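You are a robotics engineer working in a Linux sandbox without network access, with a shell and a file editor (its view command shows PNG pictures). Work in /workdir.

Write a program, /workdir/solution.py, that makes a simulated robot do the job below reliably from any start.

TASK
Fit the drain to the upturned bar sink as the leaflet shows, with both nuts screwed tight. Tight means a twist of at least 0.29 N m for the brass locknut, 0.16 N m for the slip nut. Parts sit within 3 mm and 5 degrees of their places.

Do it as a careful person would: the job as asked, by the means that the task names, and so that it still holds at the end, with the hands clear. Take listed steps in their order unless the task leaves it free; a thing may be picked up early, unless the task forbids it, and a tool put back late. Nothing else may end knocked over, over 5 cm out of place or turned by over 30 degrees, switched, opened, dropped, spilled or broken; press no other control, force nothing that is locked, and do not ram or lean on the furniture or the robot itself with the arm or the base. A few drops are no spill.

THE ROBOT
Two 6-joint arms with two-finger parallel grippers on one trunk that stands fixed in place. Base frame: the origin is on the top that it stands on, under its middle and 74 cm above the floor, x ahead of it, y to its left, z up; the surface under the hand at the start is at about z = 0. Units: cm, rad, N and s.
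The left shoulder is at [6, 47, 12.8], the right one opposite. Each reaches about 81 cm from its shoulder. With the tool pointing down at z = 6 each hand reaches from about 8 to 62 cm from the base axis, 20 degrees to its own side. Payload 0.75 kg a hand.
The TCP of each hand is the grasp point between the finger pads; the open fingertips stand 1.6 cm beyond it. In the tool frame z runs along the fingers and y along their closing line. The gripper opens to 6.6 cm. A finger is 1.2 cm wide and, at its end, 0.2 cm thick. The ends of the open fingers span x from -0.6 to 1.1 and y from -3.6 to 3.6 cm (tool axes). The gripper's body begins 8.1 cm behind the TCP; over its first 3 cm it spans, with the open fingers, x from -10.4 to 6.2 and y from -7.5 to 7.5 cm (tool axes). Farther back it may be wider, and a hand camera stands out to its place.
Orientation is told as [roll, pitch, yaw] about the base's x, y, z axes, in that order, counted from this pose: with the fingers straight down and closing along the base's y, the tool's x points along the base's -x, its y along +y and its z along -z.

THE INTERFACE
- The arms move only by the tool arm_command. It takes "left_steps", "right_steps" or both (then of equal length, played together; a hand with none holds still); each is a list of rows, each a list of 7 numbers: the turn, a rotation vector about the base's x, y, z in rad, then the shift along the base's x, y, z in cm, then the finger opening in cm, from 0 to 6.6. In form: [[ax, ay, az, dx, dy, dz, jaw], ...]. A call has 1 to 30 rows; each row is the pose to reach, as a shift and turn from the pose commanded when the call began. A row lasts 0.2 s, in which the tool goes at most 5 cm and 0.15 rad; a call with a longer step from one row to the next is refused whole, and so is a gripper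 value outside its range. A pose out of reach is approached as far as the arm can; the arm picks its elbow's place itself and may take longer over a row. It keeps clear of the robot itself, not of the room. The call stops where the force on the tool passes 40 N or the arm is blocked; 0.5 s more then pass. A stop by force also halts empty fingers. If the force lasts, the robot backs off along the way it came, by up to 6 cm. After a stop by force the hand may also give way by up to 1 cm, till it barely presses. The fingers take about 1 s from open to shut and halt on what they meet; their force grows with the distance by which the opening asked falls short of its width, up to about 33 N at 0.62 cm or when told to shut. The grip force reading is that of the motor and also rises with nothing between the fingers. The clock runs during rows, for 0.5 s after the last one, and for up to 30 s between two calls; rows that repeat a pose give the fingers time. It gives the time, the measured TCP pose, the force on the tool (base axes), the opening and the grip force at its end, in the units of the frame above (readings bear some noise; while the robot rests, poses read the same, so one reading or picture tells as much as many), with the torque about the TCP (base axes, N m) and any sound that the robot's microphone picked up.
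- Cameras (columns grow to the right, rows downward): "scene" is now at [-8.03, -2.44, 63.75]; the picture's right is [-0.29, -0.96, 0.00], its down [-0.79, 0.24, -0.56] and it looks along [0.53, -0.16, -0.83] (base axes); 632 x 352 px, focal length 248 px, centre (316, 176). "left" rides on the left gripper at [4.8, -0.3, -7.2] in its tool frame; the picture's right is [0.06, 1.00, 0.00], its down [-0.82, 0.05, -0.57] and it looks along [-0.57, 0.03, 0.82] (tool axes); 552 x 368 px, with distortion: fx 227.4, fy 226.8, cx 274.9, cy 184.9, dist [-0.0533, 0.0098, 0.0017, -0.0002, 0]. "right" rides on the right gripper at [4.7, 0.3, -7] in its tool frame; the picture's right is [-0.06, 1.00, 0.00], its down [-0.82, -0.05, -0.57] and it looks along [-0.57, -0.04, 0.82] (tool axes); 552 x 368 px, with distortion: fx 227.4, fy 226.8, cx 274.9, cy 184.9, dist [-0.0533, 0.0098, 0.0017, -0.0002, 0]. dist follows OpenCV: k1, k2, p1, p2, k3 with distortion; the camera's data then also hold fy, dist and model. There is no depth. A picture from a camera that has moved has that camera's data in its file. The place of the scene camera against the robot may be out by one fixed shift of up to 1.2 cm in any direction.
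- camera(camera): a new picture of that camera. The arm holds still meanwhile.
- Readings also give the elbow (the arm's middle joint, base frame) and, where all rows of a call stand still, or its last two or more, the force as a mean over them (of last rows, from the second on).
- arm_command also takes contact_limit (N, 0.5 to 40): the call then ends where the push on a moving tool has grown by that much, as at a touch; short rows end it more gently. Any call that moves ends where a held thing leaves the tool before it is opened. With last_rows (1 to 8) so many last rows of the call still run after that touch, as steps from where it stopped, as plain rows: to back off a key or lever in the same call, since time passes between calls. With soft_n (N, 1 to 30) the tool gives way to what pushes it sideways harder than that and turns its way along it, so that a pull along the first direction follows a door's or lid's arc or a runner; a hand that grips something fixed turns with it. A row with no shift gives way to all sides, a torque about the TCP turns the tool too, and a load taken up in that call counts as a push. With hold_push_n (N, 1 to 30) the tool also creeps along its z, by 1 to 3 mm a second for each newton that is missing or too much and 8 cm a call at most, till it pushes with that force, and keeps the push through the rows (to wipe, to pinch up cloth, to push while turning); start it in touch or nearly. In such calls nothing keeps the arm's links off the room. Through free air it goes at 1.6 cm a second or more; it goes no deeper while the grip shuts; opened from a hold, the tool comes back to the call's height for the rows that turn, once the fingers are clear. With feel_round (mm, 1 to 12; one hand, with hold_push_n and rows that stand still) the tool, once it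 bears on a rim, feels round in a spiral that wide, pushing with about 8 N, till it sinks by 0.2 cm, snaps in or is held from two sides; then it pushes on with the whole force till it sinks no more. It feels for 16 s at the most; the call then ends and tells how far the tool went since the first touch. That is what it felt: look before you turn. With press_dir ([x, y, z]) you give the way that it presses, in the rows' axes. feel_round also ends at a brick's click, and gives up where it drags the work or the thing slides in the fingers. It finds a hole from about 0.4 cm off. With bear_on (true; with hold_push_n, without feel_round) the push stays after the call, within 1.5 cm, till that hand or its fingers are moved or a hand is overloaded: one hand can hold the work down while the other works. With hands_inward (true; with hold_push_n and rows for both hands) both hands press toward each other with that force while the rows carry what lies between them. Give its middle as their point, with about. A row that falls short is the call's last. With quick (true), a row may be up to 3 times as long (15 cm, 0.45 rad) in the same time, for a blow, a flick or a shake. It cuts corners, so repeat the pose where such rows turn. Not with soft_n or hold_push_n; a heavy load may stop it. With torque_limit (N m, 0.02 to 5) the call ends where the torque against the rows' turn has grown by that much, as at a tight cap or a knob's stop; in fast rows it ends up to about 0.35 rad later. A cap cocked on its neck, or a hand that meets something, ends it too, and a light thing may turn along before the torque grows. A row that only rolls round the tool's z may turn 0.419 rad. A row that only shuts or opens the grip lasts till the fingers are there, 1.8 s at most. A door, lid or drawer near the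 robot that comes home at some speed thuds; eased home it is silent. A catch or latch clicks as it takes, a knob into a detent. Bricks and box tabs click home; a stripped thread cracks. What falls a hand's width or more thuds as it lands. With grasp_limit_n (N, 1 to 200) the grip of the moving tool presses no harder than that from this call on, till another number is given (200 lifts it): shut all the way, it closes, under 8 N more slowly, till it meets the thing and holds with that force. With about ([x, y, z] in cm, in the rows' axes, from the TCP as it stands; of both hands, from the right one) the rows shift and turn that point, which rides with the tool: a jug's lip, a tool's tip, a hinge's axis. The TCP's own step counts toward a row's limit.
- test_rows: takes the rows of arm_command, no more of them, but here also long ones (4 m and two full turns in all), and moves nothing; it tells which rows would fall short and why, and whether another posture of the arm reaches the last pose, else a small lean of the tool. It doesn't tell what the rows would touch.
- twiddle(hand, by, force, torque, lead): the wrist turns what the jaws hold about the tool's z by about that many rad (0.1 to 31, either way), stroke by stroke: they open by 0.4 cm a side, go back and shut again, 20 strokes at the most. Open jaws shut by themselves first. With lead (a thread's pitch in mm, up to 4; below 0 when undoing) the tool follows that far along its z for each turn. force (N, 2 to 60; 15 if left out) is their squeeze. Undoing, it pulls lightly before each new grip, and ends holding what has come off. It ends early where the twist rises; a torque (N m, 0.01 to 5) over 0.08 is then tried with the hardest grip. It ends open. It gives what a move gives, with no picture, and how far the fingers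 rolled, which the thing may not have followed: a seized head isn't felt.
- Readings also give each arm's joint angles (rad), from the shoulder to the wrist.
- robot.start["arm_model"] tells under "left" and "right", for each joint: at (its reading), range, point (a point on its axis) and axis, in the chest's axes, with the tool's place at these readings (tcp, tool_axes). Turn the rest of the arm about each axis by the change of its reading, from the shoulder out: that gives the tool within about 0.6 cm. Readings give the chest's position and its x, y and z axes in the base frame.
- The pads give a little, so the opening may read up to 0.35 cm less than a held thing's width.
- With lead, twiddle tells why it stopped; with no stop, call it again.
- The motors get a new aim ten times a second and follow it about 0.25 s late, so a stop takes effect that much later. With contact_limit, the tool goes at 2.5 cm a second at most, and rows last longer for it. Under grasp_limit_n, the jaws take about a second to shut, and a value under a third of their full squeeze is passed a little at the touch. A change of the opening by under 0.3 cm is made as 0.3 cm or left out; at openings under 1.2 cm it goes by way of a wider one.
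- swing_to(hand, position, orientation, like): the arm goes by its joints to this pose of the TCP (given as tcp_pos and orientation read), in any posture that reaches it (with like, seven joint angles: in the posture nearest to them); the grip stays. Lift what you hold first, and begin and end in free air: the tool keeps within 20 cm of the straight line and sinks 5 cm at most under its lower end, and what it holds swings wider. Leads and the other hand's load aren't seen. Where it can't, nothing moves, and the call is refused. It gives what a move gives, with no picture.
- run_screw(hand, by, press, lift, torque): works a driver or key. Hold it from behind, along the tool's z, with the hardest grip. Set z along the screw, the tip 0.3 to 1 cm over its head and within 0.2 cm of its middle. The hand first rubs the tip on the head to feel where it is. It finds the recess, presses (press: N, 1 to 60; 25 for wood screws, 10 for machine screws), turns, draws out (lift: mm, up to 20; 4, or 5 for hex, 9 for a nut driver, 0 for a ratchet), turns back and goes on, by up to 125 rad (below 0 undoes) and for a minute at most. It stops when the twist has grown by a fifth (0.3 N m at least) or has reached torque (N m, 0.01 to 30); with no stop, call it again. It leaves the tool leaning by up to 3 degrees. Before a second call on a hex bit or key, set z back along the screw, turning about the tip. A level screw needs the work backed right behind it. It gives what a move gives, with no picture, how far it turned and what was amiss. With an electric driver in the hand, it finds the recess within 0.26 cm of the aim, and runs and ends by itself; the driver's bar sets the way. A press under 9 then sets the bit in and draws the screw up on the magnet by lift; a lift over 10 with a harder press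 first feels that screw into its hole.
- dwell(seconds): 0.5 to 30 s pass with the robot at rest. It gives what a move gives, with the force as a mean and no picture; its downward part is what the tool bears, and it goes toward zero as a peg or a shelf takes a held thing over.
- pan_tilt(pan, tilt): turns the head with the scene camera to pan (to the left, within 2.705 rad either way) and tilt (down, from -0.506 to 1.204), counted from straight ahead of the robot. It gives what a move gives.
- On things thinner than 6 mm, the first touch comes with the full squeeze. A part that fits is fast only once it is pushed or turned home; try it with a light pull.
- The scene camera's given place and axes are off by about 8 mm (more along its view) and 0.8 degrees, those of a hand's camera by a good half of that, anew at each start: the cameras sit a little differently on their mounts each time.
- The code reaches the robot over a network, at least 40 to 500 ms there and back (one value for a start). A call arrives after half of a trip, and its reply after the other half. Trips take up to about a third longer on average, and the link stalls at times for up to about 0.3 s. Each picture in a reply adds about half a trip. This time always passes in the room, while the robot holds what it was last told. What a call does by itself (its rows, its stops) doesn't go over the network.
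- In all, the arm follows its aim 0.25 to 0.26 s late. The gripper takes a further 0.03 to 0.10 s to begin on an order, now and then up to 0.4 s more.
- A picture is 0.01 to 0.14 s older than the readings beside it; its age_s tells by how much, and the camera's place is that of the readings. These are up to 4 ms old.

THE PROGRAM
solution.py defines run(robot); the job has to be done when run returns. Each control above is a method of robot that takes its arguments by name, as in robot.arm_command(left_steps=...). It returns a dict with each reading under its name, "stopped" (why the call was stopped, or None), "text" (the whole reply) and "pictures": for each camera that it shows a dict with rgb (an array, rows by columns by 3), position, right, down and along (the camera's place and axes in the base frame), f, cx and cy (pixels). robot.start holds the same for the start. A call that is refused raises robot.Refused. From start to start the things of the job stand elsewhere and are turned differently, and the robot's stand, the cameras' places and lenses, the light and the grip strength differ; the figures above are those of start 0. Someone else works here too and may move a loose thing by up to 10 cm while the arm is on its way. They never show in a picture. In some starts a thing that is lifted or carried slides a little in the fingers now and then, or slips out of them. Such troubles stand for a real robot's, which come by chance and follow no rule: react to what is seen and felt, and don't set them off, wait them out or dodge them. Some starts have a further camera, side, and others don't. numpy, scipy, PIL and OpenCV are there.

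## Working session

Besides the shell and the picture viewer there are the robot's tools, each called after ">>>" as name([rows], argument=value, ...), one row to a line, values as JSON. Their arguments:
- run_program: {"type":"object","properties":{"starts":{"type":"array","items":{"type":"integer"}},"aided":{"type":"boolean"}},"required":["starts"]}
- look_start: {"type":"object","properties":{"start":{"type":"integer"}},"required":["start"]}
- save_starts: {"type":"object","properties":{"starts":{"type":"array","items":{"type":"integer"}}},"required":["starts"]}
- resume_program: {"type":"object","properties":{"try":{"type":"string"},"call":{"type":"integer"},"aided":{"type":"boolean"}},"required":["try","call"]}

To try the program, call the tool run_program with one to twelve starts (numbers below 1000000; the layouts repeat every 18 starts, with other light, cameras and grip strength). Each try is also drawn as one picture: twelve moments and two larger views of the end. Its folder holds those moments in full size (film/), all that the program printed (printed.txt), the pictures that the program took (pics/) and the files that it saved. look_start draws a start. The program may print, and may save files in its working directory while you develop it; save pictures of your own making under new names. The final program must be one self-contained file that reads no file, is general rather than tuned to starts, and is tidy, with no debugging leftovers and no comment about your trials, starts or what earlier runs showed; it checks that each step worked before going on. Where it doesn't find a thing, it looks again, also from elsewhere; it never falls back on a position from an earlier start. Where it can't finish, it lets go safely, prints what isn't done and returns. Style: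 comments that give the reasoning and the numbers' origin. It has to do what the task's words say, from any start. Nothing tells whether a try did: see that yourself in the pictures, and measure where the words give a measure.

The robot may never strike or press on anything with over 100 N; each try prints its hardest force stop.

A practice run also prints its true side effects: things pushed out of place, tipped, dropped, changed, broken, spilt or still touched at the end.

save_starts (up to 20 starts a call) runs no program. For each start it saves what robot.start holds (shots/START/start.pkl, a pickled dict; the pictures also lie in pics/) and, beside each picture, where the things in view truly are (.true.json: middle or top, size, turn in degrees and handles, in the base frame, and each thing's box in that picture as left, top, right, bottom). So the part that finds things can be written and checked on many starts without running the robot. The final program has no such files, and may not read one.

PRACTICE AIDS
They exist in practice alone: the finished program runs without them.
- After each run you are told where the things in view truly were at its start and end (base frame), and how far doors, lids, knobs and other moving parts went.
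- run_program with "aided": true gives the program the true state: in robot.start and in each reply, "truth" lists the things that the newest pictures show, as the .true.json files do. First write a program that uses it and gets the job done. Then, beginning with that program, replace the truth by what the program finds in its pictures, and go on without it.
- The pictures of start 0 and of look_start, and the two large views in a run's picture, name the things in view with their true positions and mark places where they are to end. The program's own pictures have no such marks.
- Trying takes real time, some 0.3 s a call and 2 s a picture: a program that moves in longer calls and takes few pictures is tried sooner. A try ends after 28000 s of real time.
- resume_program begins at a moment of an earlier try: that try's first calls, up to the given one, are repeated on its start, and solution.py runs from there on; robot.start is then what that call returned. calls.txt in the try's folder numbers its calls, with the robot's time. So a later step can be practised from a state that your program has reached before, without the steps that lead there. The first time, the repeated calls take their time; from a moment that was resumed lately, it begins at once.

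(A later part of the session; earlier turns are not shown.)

View /workdir/tmp/m.png

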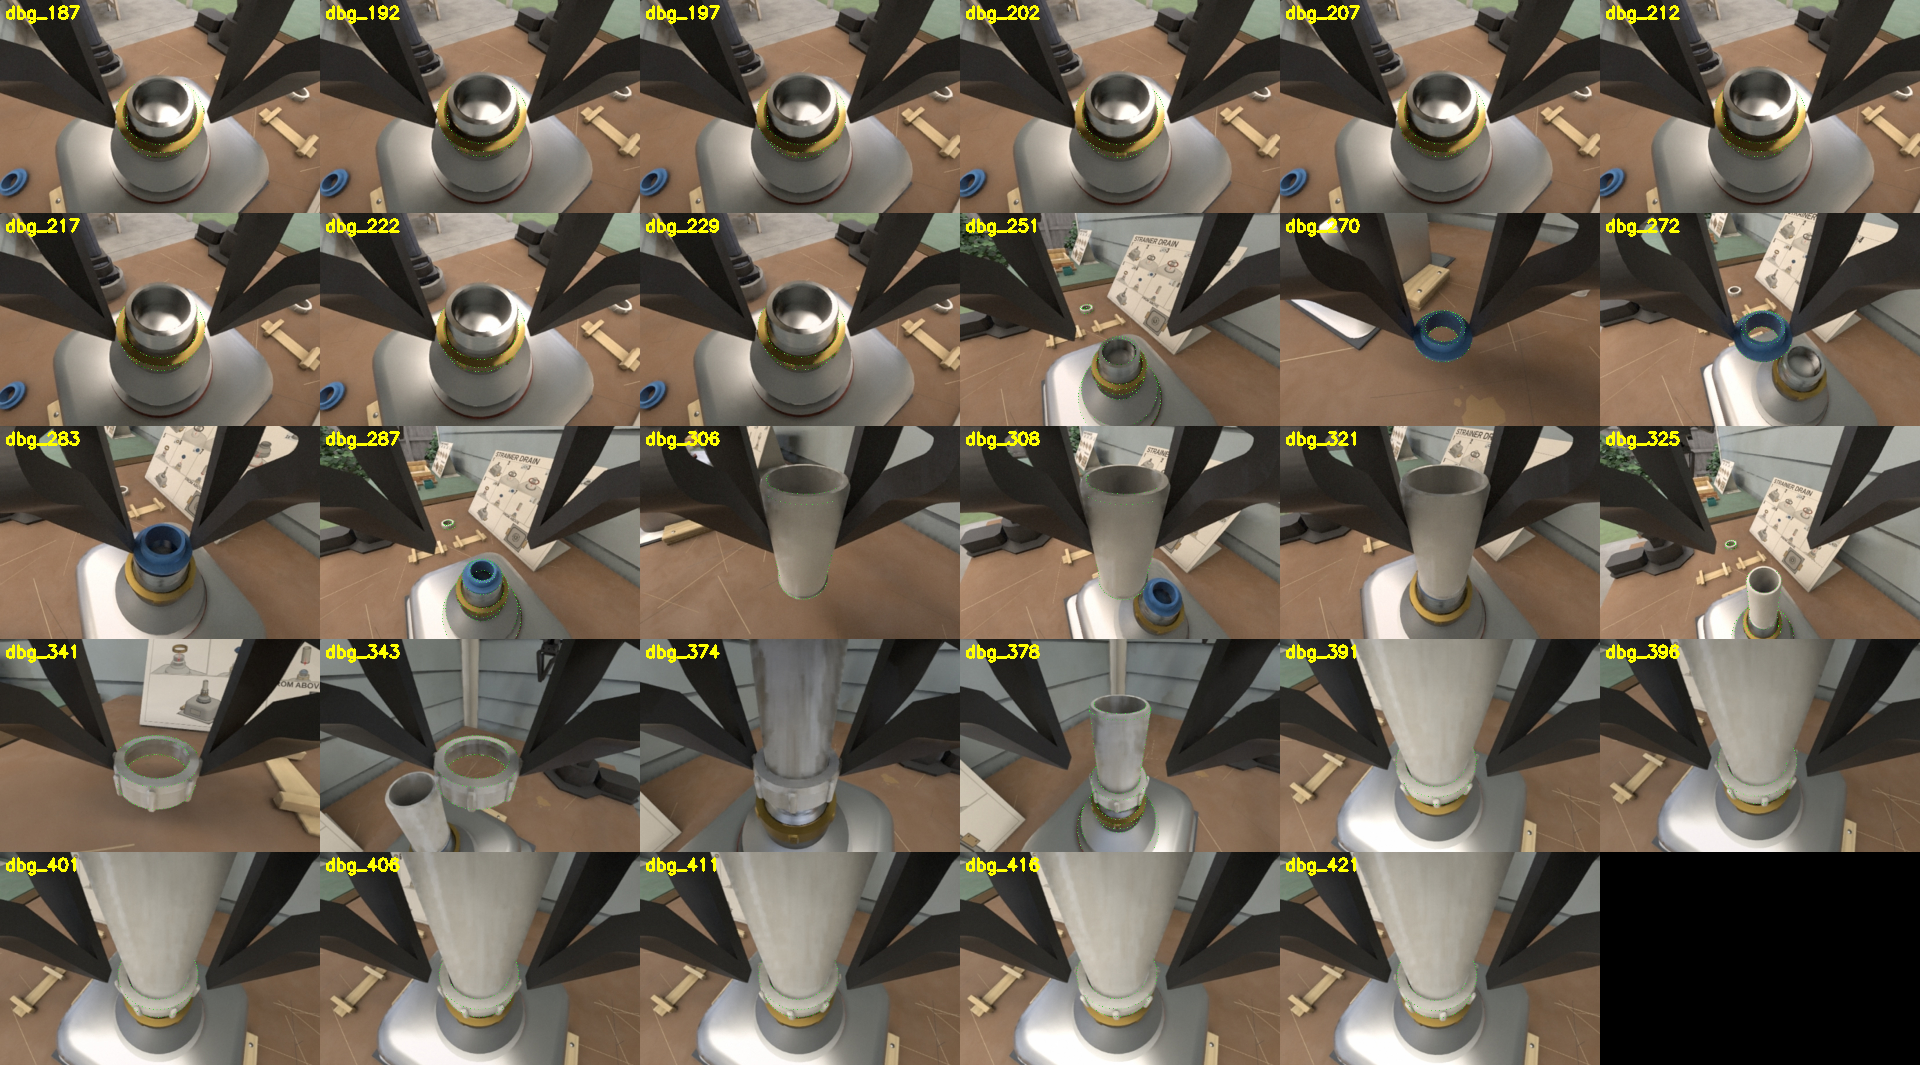

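```bash
cd /workdir; ls; wc -l src/* dev/*; cat src/a_arm.py
```

```text
dev
pics
runs
shots
solution.py
src
start0
tmp
    284 src/a_arm.py
    414 src/b_see.py
    143 src/c_world.py
    165 src/d_room.py
    313 src/e_job.py
      0 dev/__pycache__
     40 dev/ba.py
     86 dev/ba2.py
     31 dev/base0.py
      9 dev/e1.py
     46 dev/e2.py
     51 dev/e3.py
     31 dev/e4.py
     38 dev/e5.py
     33 dev/e6.py
     29 dev/e7.py
     20 dev/geo.py
     44 dev/hooks.py
    122 dev/lathe.py
      2 dev/mk.sh
     14 dev/mont.py
     45 dev/off.py
      7 dev/r1.py
      6 dev/r2.py
     43 dev/sfm.py
     30 dev/t1.py
     11 dev/t10.py
     13 dev/t11.py
     23 dev/t12.py
     15 dev/t13.py
     26 dev/t2.py
     70 dev/t3.py
     43 dev/t4.py
     17 dev/t5.py
     11 dev/t6.py
     37 dev/t7.py
     38 dev/t8.py
     48 dev/t9.py
   2398 total
"""Fit the drain to the upturned bar sink, in the order that the leaflet shows.

The arms' readings are degrees and centimetres off, and the fits leave about a
millimetre.  So every picture of the hand cameras serves two ends: it finds the
parts, which are all bodies of revolution of known outline, and it calibrates
the arm that took it.  Units: cm, rad, N.  Poses are 4 x 4 matrices.
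"""
import cv2
import numpy as np
from scipy.linalg import block_diag
from scipy.spatial.transform import Rotation

X, Y, Z = np.eye(3)


class Trouble(Exception):
    """A step that cannot be finished; the text says why."""


class Mishap(Trouble):
    """A step that went wrong in a way that another go may put right."""


# --------------------------------------------------------------------- poses

def spin(vector):
    return cv2.Rodrigues(np.asarray(vector, float))[0]


def spin_of(matrix):
    return Rotation.from_matrix(matrix).as_rotvec()


def pose(turn=np.eye(3), place=(0, 0, 0)):
    result = np.eye(4)
    result[:3, :3], result[:3, 3] = turn, place
    return result


def moved(start, shift):
    return pose(start[:3, :3], start[:3, 3] + shift)


def inverse(frame):
    return pose(frame[:3, :3].T, -frame[:3, :3].T @ frame[:3, 3])


def carry(frame, points):
    return np.asarray(points) @ frame[:3, :3].T + frame[:3, 3]


def between(first, last, share):
    turn = spin(share * spin_of(last[:3, :3] @ first[:3, :3].T))
    return pose(turn @ first[:3, :3], first[:3, 3] + share * (last[:3, 3] - first[:3, 3]))


def length(vector):
    return np.linalg.norm(vector, axis=-1)


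def heading(azimuth, lean=0.0):
    """Tool axes with the fingers down, leaning towards the azimuth about their closing line."""
    return spin(Z * azimuth) @ spin(Y * (np.pi - lean))


# ----------------------------------------------------------------------- arm

OPEN = 6.6
# Links and joint ranges as robot.start["arm_model"] has them, with the arm straight up.
LINKS = np.array([[0, 0, 0], [5.95, 0, 30], [0, 0, 30], [0, 0, 0], [0, 0, 0], [0, 0, 19.98]])
JOINT_AXES = np.array([Z, Y, Y, Z, Y, Z])
LOWEST = np.array([-3.05, -1.81, 0.22, -3.05, -1.83, -3.05])
HIGHEST = np.array([3.05, 1.22, 3.10, 3.05, 2.19, 3.05])
# A joint comes to rest anywhere within this band of its aim (dry friction, rad) ...
FRICTION = np.array([7, 14, 13, 3, 6, 7]) * 1e-3
# ... and the band's middle hangs below the aim by this much per cm of the weight's lever.
SAG = np.array([0, 0.33, 0.33, 0.5, 0.5, 0]) * 1e-3
# A joint's miss below this shifts the tool by about half a millimetre, and is let be.
NEAR_ENOUGH = np.array([1, 1.5, 2, 3, 3, 3]) * 1e-3
# What is unknown about an arm, with its likely size.
OFFSET, FLEX, STAND, TIP, CAM_TURN, CAM_SHIFT = (
    slice(0, 6), slice(6, 12), slice(12, 15), slice(15, 18), slice(18, 21), slice(21, 24))
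DOUBT = np.r_[0.02, 0.03, 0.03, 0.05, 0.05, 0.05,  1e-7, 1e-4, 1e-4, 3e-4, 3e-4, 1e-7,
              [0.7] * 3, 0.005, 0.005, 1e-6, [0.007] * 3, [0.45] * 3]


class Arm:
    """One arm: its calibration, and moves that are given as true poses of the TCP."""

    def __init__(self, robot, side):
        self.robot, self.side = robot, side
        self.shoulder = np.array([6, 47 if side == "left" else -47, 12.8])
        self.error = np.zeros(len(DOUBT))
        self.jaw = OPEN
        self.drag = np.array([-FRICTION, FRICTION])
        self.table_tone = (0.25, 0.25, 4.6)
        self.reply = robot.start
        self.told_mounts = [inverse(self.read_pose()) @ told_pose(robot.start["pictures"][side])]
        self.find_aim()

    def chain(self, angles):
        """The tool's pose at these angles, and each joint's place and axis."""
        turn, place, places, axes = np.eye(3), self.shoulder, [], []
        for angle, axis, link in zip(angles, JOINT_AXES, LINKS):
            places.append(place)
            axes.append(turn @ axis)
            turn = turn @ spin(axis * angle)
            place = place + turn @ link
        return pose(turn, place), np.array(places), np.array(axes)

    def unchain(self, tool):
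        """The angles for a pose, elbow up; beyond reach the arm comes out straight."""
        wrist = carry(tool, -LINKS[5]) - self.shoulder
        upper, fore = length(LINKS[1]), length(LINKS[2])
        crank = np.arctan2(LINKS[1, 0], LINKS[1, 2])
        bend = np.arccos(np.clip((wrist @ wrist - upper**2 - fore**2) / (2 * upper * fore), -1, 1))
        swing = np.arctan2(wrist[1], wrist[0])
        lift = np.arctan2(length(wrist[:2]), wrist[2]) - crank - np.arctan2(
            fore * np.sin(bend), upper + fore * np.cos(bend))
        rest = (spin(Z * swing) @ spin(Y * (lift + bend + crank))).T @ tool[:3, :3]
        return np.array([swing, lift, bend + crank, np.arctan2(rest[1, 2], rest[0, 2]),
                         np.arccos(np.clip(rest[2, 2], -1, 1)), np.arctan2(rest[2, 1], -rest[2, 0])])

    def levers(self, angles):
        """The weight's lever about each joint: the hand, and half as much at the elbow."""
        tool, places, axes = self.chain(angles)
        result = (np.cross(Z, carry(tool, -14 * Z) - places) * axes).sum(1)
        result[1] += 0.5 * np.cross(Z, places[2] - places[1]) @ axes[1]
        return result

    def stand(self):
        return pose(spin(self.error[TIP]), self.shoulder + self.error[STAND]) @ pose(place=-self.shoulder)

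    def true_angles(self, angles):
        return angles + self.error[OFFSET] + self.error[FLEX] * self.levers(angles)

    def tool_at(self, angles):
        return self.stand() @ self.chain(self.true_angles(angles))[0]

    def angles_for(self, tool):
        """What the joints read when the tool truly has this pose."""
        angles = self.unchain(inverse(self.stand()) @ tool) - self.error[OFFSET]
        return angles - self.error[FLEX] * self.levers(angles)

    def ease(self, tool):
        """How freely the arm moves at a pose: the elbow's bend (rad), or less near a joint's end.

        A straight wrist, or one over the shoulder, counts as an end too: joints whirl there.
        """
        true = self.unchain(inverse(self.stand()) @ tool)
        angles = true - self.error[OFFSET]
        wrist = length((carry(tool, -LINKS[5]) - self.shoulder)[:2])
        return min(min(true[2], angles[2]) - LOWEST[2], 2.5 * (HIGHEST - angles).min(),
                   2.5 * np.delete(angles - LOWEST, 2).min(), 1.5 * (angles[4] - 0.1), wrist / 10 - 0.7)

    @property
    def mount(self):
        return remount(self.told_mounts[0], np.r_[self.error[CAM_TURN], self.error[CAM_SHIFT]])

    def reading(self, name):
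        return np.array(self.reply[f"{self.side}_{name}"], float)

    def read_pose(self):
        turn = Rotation.from_euler("xyz", self.reading("orientation")).as_matrix()
        return pose(turn @ heading(0), self.reading("tcp_pos"))

    @property
    def angles(self):
        return self.unchain(self.read_pose())

    @property
    def tool(self):
        return self.tool_at(self.angles)

    def aim_for(self, angles):
        return self.chain(angles - SAG * self.levers(angles))[0]

    def find_aim(self):
        """Rows count from the commanded pose, which no reading gives: infer it."""
        self.aim = self.aim_for(self.angles)

    def rows(self, path):
        return [[*map(float, spin_of(aim[:3, :3] @ self.aim[:3, :3].T)),
                 *map(float, aim[:3, 3] - self.aim[:3, 3]), float(self.jaw)]
                for aim in map(self.aim_for, path)]

    def play(self, path, finer=True, **options):
        """Run through joint angles, one set a row.  Tells whether the arm got through."""
        for first in range(0, len(path), 30):
            part = path[first:first + 30]
            try:
                self.reply = self.robot.arm_command(**{self.side + "_steps": self.rows(part)}, **options)
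            except self.robot.Refused:
                if not finer:
                    raise
                rest = [self.aimed, *path[first:]]
                return self.play([a + (b - a) * k / 3 for a, b in zip(rest, rest[1:]) for k in (1, 2, 3)], False, **options)
            if self.reply["stopped"] or "out of reach" in self.reply["text"]:
                # The robot then takes the pose that it has reached for its command.
                self.aim = self.read_pose()
                return False
            self.aim = self.aim_for(part[-1])
        return True

    @property
    def aimed(self):
        """The angles round which the arm rests under its present aim."""
        angles = self.unchain(self.aim)
        return angles + SAG * self.levers(angles + SAG * self.levers(angles))

    def line(self, first, last):
        """Joint angles along a straight line, finely spaced; the wrist rolls the way round that its range allows."""
        change = self.angles_for(last) - self.angles_for(first)
        yaw = change[0] - change[5]
        unrolled = pose(spin(-Z * yaw) @ last[:3, :3], last[:3, 3])
        tools = [between(first, unrolled, share) for share in np.linspace(0, 1, 25)]
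        return [self.angles_for(pose(spin(Z * yaw * k / 24) @ tool[:3, :3], tool[:3, 3])) for k, tool in enumerate(tools)]

    def go(self, *stops, stride=3.5):
        """Go through poses in free air, in rows that start and end gently and keep a row's limits."""
        stops = (self.tool_at(self.aimed),) + stops
        path = []
        for first, last in zip(stops, stops[1:]):
            fine = np.array(self.line(first, last))
            tools = [self.chain(angles)[0] for angles in fine]
            rows = np.cumsum([0] + [max(length(b[:3, 3] - a[:3, 3]) / stride, 1e-4,
                                        length(spin_of(b[:3, :3] @ a[:3, :3].T)) / 0.125) for a, b in zip(tools, tools[1:])])
            speed = np.r_[0.35, 0.7, np.ones(max(int(rows[-1]) - 1, 0)), 0.7, 0.35] if rows[-1] > 0.5 else [1]
            if rows[-1] > 0.01:
                marks = rows[-1] * np.cumsum(speed) / np.sum(speed)
                path += list(np.transpose([np.interp(marks, rows, joint) for joint in fine.T]))
        return self.play(path)

    def nudge(self, tool, stride=0.6):
        """Go straight to a pose close by, with each joint's aim ahead by what its friction swallows."""
        now, first = self.angles, self.tool
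        way = self.angles_for(tool) - now
        lag, sense, forward = self.aimed - now, np.sign(way), (way > 0).astype(int)
        drag = sense * self.drag[forward, range(6)]
        # A joint that is still behind keeps its lead, so it is pushed harder with each go, within a bound.
        lead = sense * np.clip(sense * lag, drag - 0.15 * FRICTION, drag + 0.8 * FRICTION)
        count = 1 + int(np.ceil(max(length(tool[:3, 3] - first[:3, 3]) / stride, np.abs(way).max() / 0.1)))
        moving = np.abs(way) > NEAR_ENOUGH
        through = self.play([np.where(moving, self.angles_for(between(first, tool, share)) + lead, now + lag)
                             for share in np.arange(1, count + 1) / count])
        slid = moving & (sense * (self.angles - now) > np.maximum(3e-3, 0.6 * np.abs(way)))
        if through:
            met = sense * np.clip(sense * (self.aimed - self.angles), 0, 2 * FRICTION)
            self.drag[forward, range(6)] += 0.5 * slid * (met - sense * drag)
        return through

    def settle(self, tool, sideways=0.07, upward=0.15, goes=6):
        """Nudge until the TCP is at a pose within these cm.  Gives what it still misses by."""
        for _ in range(goes):
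            miss = self.tool[:3, 3] - tool[:3, 3]
            turn = length(spin_of(self.tool[:3, :3] @ tool[:3, :3].T))
            if length(miss[:2]) < sideways and abs(miss[2]) < upward and turn < 0.015 or not self.nudge(tool):
                break
        return self.tool[:3, 3] - tool[:3, 3]

    def centred(self, tool):
        """The angles to aim at so that friction leaves the arm nearest to a pose, whichever way it comes."""
        return self.angles_for(tool) + self.drag.mean(0)

    def set_jaw(self, opening, force=200):
        """Open or shut the fingers where the hand stands.  Gives the opening that they reach."""
        self.jaw = opening
        self.reply = self.robot.arm_command(**{self.side + "_steps": [[0] * 6 + [float(opening)]] * 2},
                                            grasp_limit_n=force)
        return float(self.reading("opening"))


def squared_up(frame):
    left, _, right = np.linalg.svd(frame[:3, :3])
    return pose(left @ right, frame[:3, 3])


def told_pose(picture):
    """Where the robot believes the camera of a picture to be."""
    return squared_up(pose(np.c_[picture["right"], picture["down"], picture["along"]], picture["position"]))


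def remount(mount, change):
    return pose(spin(change[:3]) @ mount[:3, :3], mount[:3, 3] + change[3:])wc: dev/__pycache__: Is a directory
```

```bash
cd /workdir; cat src/b_see.py
```

```text
# -------------------------------------------------------------------- shapes

class Shape:
    """A body of revolution: its outline as (radius, height), counter-clockwise.

    rims and walls name the corners and the sides (by their first corner) that
    show as edges; rest is the height of what it lies on when laid out.
    """
    CELL = 0.02

    def __init__(self, name, outline, rims, walls=(), colour=None, rest=0.0):
        self.name, self.rims, self.walls, self.colour, self.rest = name, rims, walls, colour, rest
        self.outline = np.array(outline, float)
        self.radius, self.top = self.outline.max(0)
        self.floor = self.outline[:, 1].min() - 0.1
        self.middle = Z * np.mean(self.outline[list(rims), 1])
        cells = np.round((self.outline - [0, self.floor]) / self.CELL).astype(np.int32)
        section = np.zeros(cells.max(0)[::-1] + 6, np.uint8)
        cv2.fillPoly(section, [cells], 1)
        self.section = cv2.erode(section, np.ones((3, 3), np.uint8)) > 0
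        self.sides = np.roll(self.outline, -1, 0) - self.outline
        self.least_quality = 0.62 if colour else 0.45

    def shows(self, points, eye):
        """Which points (in the shape's own axes) the body leaves open to the eye."""
        ways = (eye - points) / length(eye - points)[:, None]
        # Only rays through the ball round the body are followed, from where they may enter it.
        centre, ball = Z * (self.top + self.floor) / 2, np.hypot(self.radius, (self.top - self.floor) / 2)
        nearest = ((centre - points) * ways).sum(1)
        near = (length(points + nearest[:, None] * ways - centre) < ball) & (nearest > -ball)
        steps = np.r_[np.arange(0.05, 1, 0.05), np.arange(1, 2 * ball, max(0.12, ball / 50))]
        steps = np.minimum(np.maximum(nearest - ball, 0)[near, None] + steps, length(eye - points)[near, None])
        probes = points[near, None] + steps[..., None] * ways[near, None]
        rows = np.clip((probes[..., 2] - self.floor) / self.CELL + 0.5, 0, self.section.shape[0] - 1)
        columns = np.minimum(length(probes[..., :2]) / self.CELL + 0.5, self.section.shape[1] - 1)
        shown = np.ones(len(points), bool)
        shown[near] = ~self.section[rows.astype(int), columns.astype(int)].any(1)
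        return shown

    def edges(self, eye, focal, spacing=3.0):
        """Points on the edges that the eye sees, about spacing pixels apart, and their tangents."""
        pixel = length(eye - self.middle) / focal
        points, tangents = [], []
        for k in self.rims:
            count = int(np.clip(2 * np.pi * self.outline[k, 0] / (spacing * pixel), 14, 110))
            around = np.arange(count) * 2 * np.pi / count
            rim, tangent = revolve(self.outline[k], around), revolve((1, 0), around + np.pi / 2)
            across = np.cross(eye - rim, tangent)
            faces = [revolve(self.sides[j], around) for j in (k - 1, k)]
            widths = np.array([(face * across).sum(1) / length(across) for face in faces])
            # A crease next to a face under 3 pixels wide melts into the edge beyond that face.
            clear = (widths[0] * widths[1] < 0) | (np.abs(widths).min(0) > 3 * pixel)
            points.append(rim[clear])
            tangents.append(tangent[clear])
        for k in self.walls:
            corner, side = self.outline[k], self.sides[k]
            cosine = (corner[0] + side[0] * (eye[2] - corner[1]) / side[1]) / max(length(eye[:2]), 1e-6)
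            if abs(cosine) < 1:
                count = int(np.clip(length(side) * length(eye[:2]) / length(eye) / (spacing * pixel), 1, 30))
                along = corner + side * ((np.arange(count) + 0.5) / count)[:, None]
                for sign in (-1, 1):
                    around = np.full(count, np.arctan2(eye[1], eye[0]) + sign * np.arccos(cosine))
                    points.append(revolve(along.T, around))
                    tangents.append(revolve(side / length(side), around))
        points, tangents = np.vstack(points), np.vstack(tangents)
        shown = self.shows(points, eye)
        return points[shown], tangents[shown]

    def patches(self, eye):
        """Points on the faces that the eye sees, and on the ground round them."""
        around = np.arange(12) * np.pi / 6
        faces = np.vstack([revolve(corner + side * share, around) for corner, side in zip(self.outline, self.sides)
                           if length(side) > 0.3 for share in ((0.5,) if length(side) < 3 else (0.2, 0.5, 0.8))])
        ground = np.vstack([revolve((self.radius + 0.7, 0), around), revolve((self.outline[:, 0].min() - 0.7, 0), around)])
        return faces[self.shows(faces, eye)], ground[self.shows(ground, eye)]


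def revolve(point, around):
    radius, height = point
    return np.stack([radius * np.cos(around), radius * np.sin(around), height + 0 * around], 1)


# Outlines measured from close pictures.  The strainer's heights count from its top.
GASKET = Shape("rubber gasket", [(4.4, 0), (5.6, 0), (5.6, 0.4), (4.4, 0.4)], range(4), colour="black", rest=1.6)
RING = Shape("friction ring", [(4.4, 0), (5.6, 0), (5.6, 0.2), (4.4, 0.2)], range(4), colour="red", rest=1.6)
CUP = Shape("pressure cup", [(4.5, 0), (5.5, 0), (5.5, 0.27), (4.75, 0.27), (4.75, 2.07), (2.85, 3.9), (2.85, 5.2),
                             (2.45, 5.2), (2.45, 3.87), (4.5, 1.8)], (1, 2, 4, 5, 6, 7, 8), (3, 4, 5), "steel")
LOCKNUT = Shape("locknut", [(2.5, 0), (2.95, 0), (2.95, 1.1), (2.5, 1.1)], range(4), (1,), "brass")
WASHER = Shape("sealing washer", [(1.18, 0), (1.45, 0), (1.55, 0.7), (2.05, 0.7), (2.05, 0.95), (1.55, 0.95),
                                  (1.42, 1.65), (1.18, 1.65)], (0, 3, 4, 6, 7), colour="blue")
TAILPIECE = Shape("tailpiece", [(1.6, 0), (2.05, 0), (2.05, 0.2), (1.9, 0.2), (1.89, 7.78), (1.75, 8), (1.58, 8)],
                  (0, 1, 4, 6), (3,), "white")
SLIP_NUT = Shape("slip nut", [(2.2, 0), (2.6, 0), (2.51, 1.6), (1.96, 1.6), (1.96, 1.3), (2.2, 1.3)], range(4),
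                 colour="white")
STRAINER = Shape("strainer", [(0, -8.8), (4.25, -8.8), (4.23, -6.94), (4.16, -6.55), (2.32, -4.88), (2.35, -1.87),
                              (2.1, -1.57), (2.09, -0.17), (2.01, 0), (1.66, 0), (1.65, -1.77), (0, -1.77)],
                 (2, 3, 4, 8, 9), (1, 4, 6), rest=19.96)
# The bowl is square; as something that hides other things, a drum of its mean width will do.
BOWL = Shape("sink", [(0, -20), (12, -20), (11, -8.9), (0, -8.9)], (2,))
PARTS = (GASKET, RING, CUP, LOCKNUT, WASHER, TAILPIECE, SLIP_NUT)


# ------------------------------------------------------------------ pictures

# Straight edges of one finger's outline, in tool axes with y counted from the jaw's
# half opening; the side on which the finger lies; how many points to try on each.
FINGER_EDGES = (((0.872, 0.012, 1.616), (0.152, 0.004, 1.610), -1, 6),
                ((-0.048, -0.010, 1.767), (-2.230, 0.590, -4.307), -1, 30),
                ((0.924, 0.277, 1.422), (1.738, 2.011, -2.609), 1, 20),
                ((1.765, 0.797, -5.125), (0.695, 0.762, -5.129), 1, 12),
                ((1.068, 0.585, -4.323), (1.791, 0.618, -5.086), -1, 8))
FINGER_OUTLINE = np.array([(-2.6, 0.68, -5.3), (-1.3, 0.34, -1.8), (0, 0, 1.62), (0.95, 0, 1.62), (0.95, 0.22, 1.62),
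                           (1.85, 2.1, -2.8)])


def sample(image, pixels, how=cv2.INTER_LINEAR):
    flat = np.reshape(pixels, (-1, 2)).astype(np.float32)
    values = [cv2.remap(image, flat[None, k:k + 30000], None, how, borderMode=cv2.BORDER_CONSTANT)[0]
              for k in range(0, len(flat), 30000)]
    return np.concatenate(values or [[]]).reshape(pixels.shape[:-1] + image.shape[2:])


def peak(values, index):
    """How far a parabola through a sampled peak puts it beside its sample."""
    rows = np.arange(len(index))
    before, at, after = values[rows, index - 1], values[rows, index], values[rows, index + 1]
    return np.clip(0.5 * (before - after) / np.minimum(before - 2 * at + after, -1e-6), -0.5, 0.5)


def ramp(values, low, high):
    return np.clip((values - low) / (high - low), 0, 1)


class View:
    """One picture of a hand's camera."""

    def __init__(self, arm, picture):
        self.arm, self.sightings, self.blockers = arm, {}, []
        arm.told_mounts.append(inverse(arm.read_pose()) @ told_pose(picture))
        self.angles = arm.unchain(told_pose(picture) @ inverse(squared_up(np.mean(arm.told_mounts, 0))))
        self.opening = float(arm.reading("opening"))
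        self.focal = np.array([picture["f"], picture.get("fy", picture["f"])])
        self.centre = np.array([picture["cx"], picture["cy"]])
        self.dist = picture.get("dist", np.zeros(5))
        self.image = cv2.GaussianBlur(picture["rgb"].astype(np.float32), (0, 0), 0.6)

    @property
    def camera(self):
        return self.arm.tool_at(self.angles) @ self.arm.mount

    def project(self, points):
        """Pixels of points in camera axes; far beside the picture for what the lens cannot see."""
        depth = np.maximum(points[..., 2], 1e-3)
        x, y = points[..., 0] / depth, points[..., 1] / depth
        square = np.minimum(x * x + y * y, 4)
        k1, k2, p1, p2, k3 = self.dist
        bulge = 1 + square * (k1 + square * (k2 + square * k3))
        warp = np.stack([2 * p1 * x * y + p2 * (square + 2 * x * x), p1 * (square + 2 * y * y) + 2 * p2 * x * y], -1)
        flat = np.stack([x, y], -1) * bulge[..., None] + warp * (square < 4)[..., None]
        return np.clip(flat * self.focal + self.centre, -5000, 5000)

    def normals(self, points, tangents):
        along = self.project(points + 0.02 * tangents) - self.project(points)
        return along[..., ::-1] * [1, -1] / (length(along)[..., None] + 1e-9)

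    def prepare(self):
        """Blank out the fingers, and work out the edges' direction at every pixel."""
        height, width = self.image.shape[:2]
        free = np.ones((height, width), np.uint8)
        for sign in (-1, 1):
            outline = (FINGER_OUTLINE + Y * self.opening / 2) * [1, sign, 1]
            pixels = self.project(carry(inverse(self.arm.mount), outline))
            border = self.centre[0] + sign * 2 * width
            corners = [(border, pixels[-1, 1]), (border, 2 * height), (pixels[0, 0], 2 * height)]
            cv2.fillPoly(free, [np.round(np.vstack([pixels, corners])).astype(np.int32)], 0)
        self.free = cv2.erode(free, np.ones((9, 9), np.uint8), borderValue=0).astype(np.float32)
        across, down = (cv2.Sobel(self.image, cv2.CV_32F, *way) / 8 for way in ((1, 0), (0, 1)))
        xx, yy, xy = ((a * b).mean(2) for a, b in ((across, across), (down, down), (across, down)))
        # Twice the gradient's angle, so that dark on light and light on dark count alike;
        # its length fades under some 3 grey levels a pixel, which is the grain's size.
        self.grain = np.dstack([xx - yy, 2 * xy]) / (xx + yy + 9)[..., None] * self.free[..., None]
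        self.colours = self.judge_colours()

    def forget(self):
        """Keep the sightings, and free the memory of the picture."""
        self.image = self.free = self.grain = self.colours = None

    def edge_score(self, pixels, normals):
        """For each row of pixels: how well edges with these normals run there, from 0 to about 1."""
        doubled = np.stack([normals[..., 0]**2 - normals[..., 1]**2, 2 * normals[..., 0] * normals[..., 1]], -1)
        seen = sample(self.free, pixels).sum(-1)
        return (sample(self.grain, pixels) * doubled).sum((-1, -2)) / np.maximum(seen, 0.55 * pixels.shape[-2])

    def in_sight(self, points, but=None):
        """Which points (camera axes) neither the fingers nor the known things hide."""
        shown = sample(self.free, self.project(points)) > 0.99
        for shape, frame in self.blockers:
            if shape is not but:
                own = inverse(frame)
                shown[shown] = shape.shows(carry(own, points[shown]), own[:3, 3])
        return shown

    def template(self, shape, guess, spacing=3.0):
        """The edge points and tangents of a shape that should show (camera axes), and their share of all."""
        points, tangents = shape.edges(inverse(guess)[:3, 3], self.focal[0], spacing)
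        shown = self.in_sight(carry(guess, points), shape)
        return carry(guess, points[shown]), tangents[shown] @ guess[:3, :3].T, shown.mean()

    def slide(self, shape, guess, sideways, deep):
        """The best place for a shape within so many cm across and along the line of sight."""
        points, tangents, _ = self.template(shape, guess, 4.5)
        if len(points) < 8:
            return guess, 0.0
        normals, middle = self.normals(points, tangents), carry(guess, shape.middle)
        sight = middle / length(middle)
        right = np.cross(Y, sight) / length(np.cross(Y, sight))
        pixel = length(middle) / self.focal[0]
        # Steps that shift the outline by 1.5 pixels, sideways or by its change of size.
        across = steps_within(sideways, 1.5 * pixel)
        along = steps_within(deep, 1.5 * pixel * length(middle) / shape.radius)
        shifts = np.array(np.meshgrid(across, across, along)).reshape(3, -1).T @ [right, np.cross(sight, right), sight]
        scores = self.edge_score(self.project(points + shifts[:, None]), normals)
        return moved(guess, shifts[scores.argmax()]), scores.max()

    def find_edges(self, pixels, normals, reach):
        """Along each normal, the nearest strong edge: its distance and strength (0: none)."""
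        steps = np.arange(-reach - 1.5, reach + 1.6, 0.5)
        beside = normals[:, ::-1] * [1, -1]
        lines = pixels[:, None] + steps[:, None] * normals[:, None]
        profile = np.mean([sample(self.image, lines + side * beside[:, None], cv2.INTER_CUBIC)
                           for side in (-1.2, 0, 1.2)], 0)
        slope = length(profile[:, 2:] - profile[:, :-2]) / np.sqrt(3)
        inner = slope[:, 1:-1]
        merit = ((inner >= slope[:, :-2]) & (inner > slope[:, 2:]) & (inner > 1.8)) * np.sqrt(inner) \
            * np.exp(-(steps[2:-2] / reach)**2)
        best = merit.argmax(1) + 1
        return steps[best + 1] + 0.5 * peak(slope, best), slope[np.arange(len(best)), best] * (merit.max(1) > 0)

    def fit(self, shape, guess, tilt_doubt=0.04, reaches=(3.5, 2.5, 2, 1.5)):
        """Draw a shape's outline onto the picture's edges.  Gives a Sighting, or None."""
        found = guess
        prior = np.diag([0.25] * 3 + [tilt_doubt**-2] * 2)
        for reach in reaches:
            points, tangents, share = self.template(shape, found)
            if len(points) < 16 or share < 0.15:
                return None
            own, pixels, normals = carry(inverse(found), points), self.project(points), self.normals(points, tangents)
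            distance, strength = self.find_edges(pixels, normals, reach)
            aims = (pixels * normals).sum(1) + distance

            def misses(frame):
                return (self.project(carry(frame, own)) * normals).sum(1) - aims
            for _ in range(3):
                miss = misses(found)
                slopes = np.stack([misses(nudged(found, shape, step)) - miss for step in 1e-4 * np.eye(5)], 1) / 1e-4
                # Neighbouring points share their errors, so each counts as if 0.8 pixels off.
                weights = np.minimum(strength / 10, 1) / (1 + (3 * miss / reach)**2) / 0.8**2
                firmness = slopes.T @ (slopes * weights[:, None]) + prior
                pull = slopes.T @ (weights * miss) + prior @ difference(guess, found, shape)
                found = nudged(found, shape, -np.linalg.solve(firmness, pull))
        quality = np.mean((np.abs(miss) < 0.8) & (strength > 0))
        return Sighting(shape, found, np.linalg.inv(firmness), quality, share, self.focal[0])

    def find(self, shape, guess, reach, tilt_doubt=0.04):
        """A shape within so many cm of a guess, if its outline and its colour are there; else None."""
        if reach > length(carry(guess, shape.middle)) / self.focal[0]:
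            guess = self.slide(shape, guess, reach, reach)[0]
        sighting = self.fit(shape, guess, tilt_doubt)
        if sighting is None or sighting.quality < shape.least_quality:
            return None
        if shape.colour:
            body = carry(sighting.frame, shape.patches(inverse(sighting.frame)[:3, 3])[0])
            body = body[self.in_sight(body, shape)]
            if len(body) and sample(self.colours[shape.colour], self.project(body)).mean() < 0.15:
                return None
        return sighting

    def judge_colours(self):
        """How much each pixel is like each part's colour, judged against the table's own."""
        logs = np.log(cv2.GaussianBlur(self.image, (0, 0), 0.5) + 8)
        tones = np.dstack([logs[..., 0] - logs[..., 1], logs[..., 1] - logs[..., 2], logs[..., 1]])
        red, yellow, _ = tones.transpose(2, 0, 1)
        brown = (self.free > 0) & (np.abs(red - 0.3) < 0.16) & (np.abs(yellow - 0.25) < 0.2)
        if brown.mean() > 0.15:
            self.arm.table_tone = np.median(tones[brown], 0)
        red, yellow, light = (tones - self.arm.table_tone).transpose(2, 0, 1)
        plain = ramp(red, -0.1, -0.18) * ramp(red, -0.6, -0.45) * ramp(yellow, 0.15, 0.0)
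        return {"red": ramp(red, 0.12, 0.28), "blue": ramp(red + yellow, -0.75, -1.1),
                "brass": ramp(yellow, 0.15, 0.4) * ramp(red, 0.35, 0.2), "steel": plain,
                "white": plain * ramp(light, -0.2, 0.15), "black": ramp(light, -0.15, -0.35) * ramp(red, -0.03, -0.1),
                "table": ramp(light, 0.35, 0.15) * ramp(np.hypot(red, yellow), 0.18, 0.1)}

    def search(self, shape, places):
        """Try a shape upright at all these places (base axes).  Gives the likeliest Sightings."""
        to_camera = inverse(self.camera)
        eye = self.camera[:3, 3]
        places = places[(sample(self.free, self.project(carry(to_camera, places + shape.middle))) > 0)
                        & (length(places - eye) < 70)]
        away = length((eye - places)[:, :2])
        bearing = np.arctan2(*(eye - places)[:, 1::-1].T)
        scores = np.zeros(len(places))
        # The shape looks the same from all places that are equally far from under the camera.
        for band in np.unique(np.round(away / 4)):
            chosen = np.flatnonzero(np.round(away / 4) == band)
            own_eye = np.array([4 * band + 0.1, 0, eye[2] - places[0, 2]])
            turns = to_camera[:3, :3] @ Rotation.from_rotvec(bearing[chosen, None] * Z).as_matrix()
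            origins = carry(to_camera, places[chosen])[:, None]

            def placed(points):
                return points @ turns.transpose(0, 2, 1) + origins
            if shape.colour:
                body, ground = (sample(self.colours[shape.colour] * self.free, self.project(placed(points))).mean(1)
                                for points in shape.patches(own_eye))
                scores[chosen] = body - ground
            else:
                points, tangents = shape.edges(own_eye, self.focal[0], 7)
                normals = self.normals(placed(points), tangents @ turns.transpose(0, 2, 1))
                scores[chosen] = self.edge_score(self.project(placed(points)), normals)
        results = []
        while len(places) and scores.max() > 0.25 and len(results) < 3:
            best = scores.argmax()
            guess = to_camera @ pose(place=places[best])
            guess, score = self.slide(shape, guess, 0.7, 0.06 * length(guess[:3, 3]))
            sighting = self.fit(shape, guess)
            if sighting:
                sighting.merit = score * sighting.quality * scores[best] * min(1, sighting.share / 0.55)
            results.append(sighting)
            scores[length(places - places[best]) < shape.radius] = 0
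        return sorted(filter(None, results), key=lambda sighting: -sighting.merit)


def steps_within(reach, step):
    count = min(int(np.ceil(reach / step)), 14)
    return np.linspace(-reach, reach, 2 * count + 1)


def nudged(frame, shape, step):
    """A shape's pose, shifted in the outer axes and tilted about its own middle."""
    turn = frame[:3, :3] @ spin([step[3], step[4], 0])
    return pose(turn, carry(frame, shape.middle) + step[:3] - turn @ shape.middle)


def difference(first, second, shape):
    """The step of nudged() that leads from one pose to another; a turn about the axis is no step."""
    axis = first[:3, :3].T @ second[:3, 2]
    return np.r_[carry(second, shape.middle) - carry(first, shape.middle), -axis[1], axis[0]]


class Sighting:
    """A shape's pose in a camera's axes, and the covariance of the steps of nudged()."""

    def __init__(self, shape, frame, spread, quality, share, focal):
        self.shape, self.frame, self.quality, self.share = shape, frame, quality, share
        middle = carry(frame, shape.middle)
        pixel = length(middle) / focal
        # Blur and shine shift a whole outline by some 0.2 pixels, however many points it has.
        bias = 0.2 * pixel / shape.radius
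        self.spread = spread + np.diag([(0.2 * pixel)**2] * 3 + [(2 * bias)**2] * 2)
        self.spread[:3, :3] += np.outer(middle, middle) * bias**2


def measure_mount(views):
    """The camera's true seat on the hand, from where the open fingers show.

    Gives the change from the told mount, and its covariance.
    """
    view = views[0]
    # The fingers are dark and stay put while all else changes, so the mean shows them alone.
    image = np.mean([each.image.max(2) for each in views], 0)
    points, tangents, signs = [], [], []
    for first, last, side, count in FINGER_EDGES:
        for sign in (-1, 1):
            points.append((np.linspace(first, last, count) + Y * OPEN / 2) * [1, sign, 1])
            tangents += [np.subtract(last, first) * [1, sign, 1] / length(np.subtract(last, first))] * count
            signs += [side * sign] * count
    points, tangents, signs = np.vstack(points), np.array(tangents), np.array(signs)
    told = view.arm.told_mounts[0]

    def pixels_at(change):
        return view.project(carry(inverse(remount(told, change)), points))

    def normals_at(change):
        mount = remount(told, change)
        return signs[:, None] * view.normals(carry(inverse(mount), points), tangents @ mount[:3, :3])
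    logs = np.log(image + 20)
    change = np.zeros(6)
    for reach, blur in ((1.4, 4.0), (0.25, 1.5)):
        soft = cv2.GaussianBlur(logs, (0, 0), blur)
        slope = np.dstack([cv2.Sobel(soft, cv2.CV_32F, 1, 0), cv2.Sobel(soft, cv2.CV_32F, 0, 1)]) * blur
        axis = np.linspace(-reach, reach, 21)
        shifts = change[3:] + np.array(np.meshgrid(axis, axis, axis)).reshape(3, -1).T
        pixels = view.project((points - told[:3, 3] - shifts[:, None]) @ told[:3, :3])
        change[3:] = shifts[np.tanh((sample(slope, pixels) * normals_at(change)).sum(2)).sum(1).argmax()]
    prior = np.diag(np.r_[DOUBT[CAM_TURN], DOUBT[CAM_SHIFT]]**-2)
    for reach in (6, 5, 4, 3, 2, 2):
        pixels, normals = pixels_at(change), normals_at(change)
        steps = np.arange(-reach - 1.5, reach + 1.6, 0.5)
        profile = sample(image, pixels[:, None] + steps[:, None] * normals[:, None], cv2.INTER_CUBIC)
        slope = profile[:, 2:] - profile[:, :-2]
        best = slope[:, 1:-1].argmax(1) + 1
        aims = (pixels * normals).sum(1) + steps[best + 1] + 0.5 * peak(slope, best)
        usable = (slope.max(1) > 3) & (np.abs(pixels - view.centre) < view.centre - 12).all(1)
        for _ in range(3):
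            miss = (pixels_at(change) * normals).sum(1) - aims
            slopes = np.stack([(pixels_at(change + step) * normals).sum(1) - aims - miss
                               for step in 1e-5 * np.eye(6)], 1) / 1e-5
            weights = usable / (1 + (4 * miss / reach)**2)
            firmness = slopes.T @ (slopes * weights[:, None]) + prior
            change -= np.linalg.solve(firmness, slopes.T @ (weights * miss) + prior @ change)
    if np.sum(usable & (np.abs(miss) < 1)) < 50:
        raise Trouble(f"the {view.arm.side} camera does not show the fingers")
    return change, np.linalg.inv(firmness) + np.diag([0.001] * 3 + [0.04, 0.02, 0.03])**2
```

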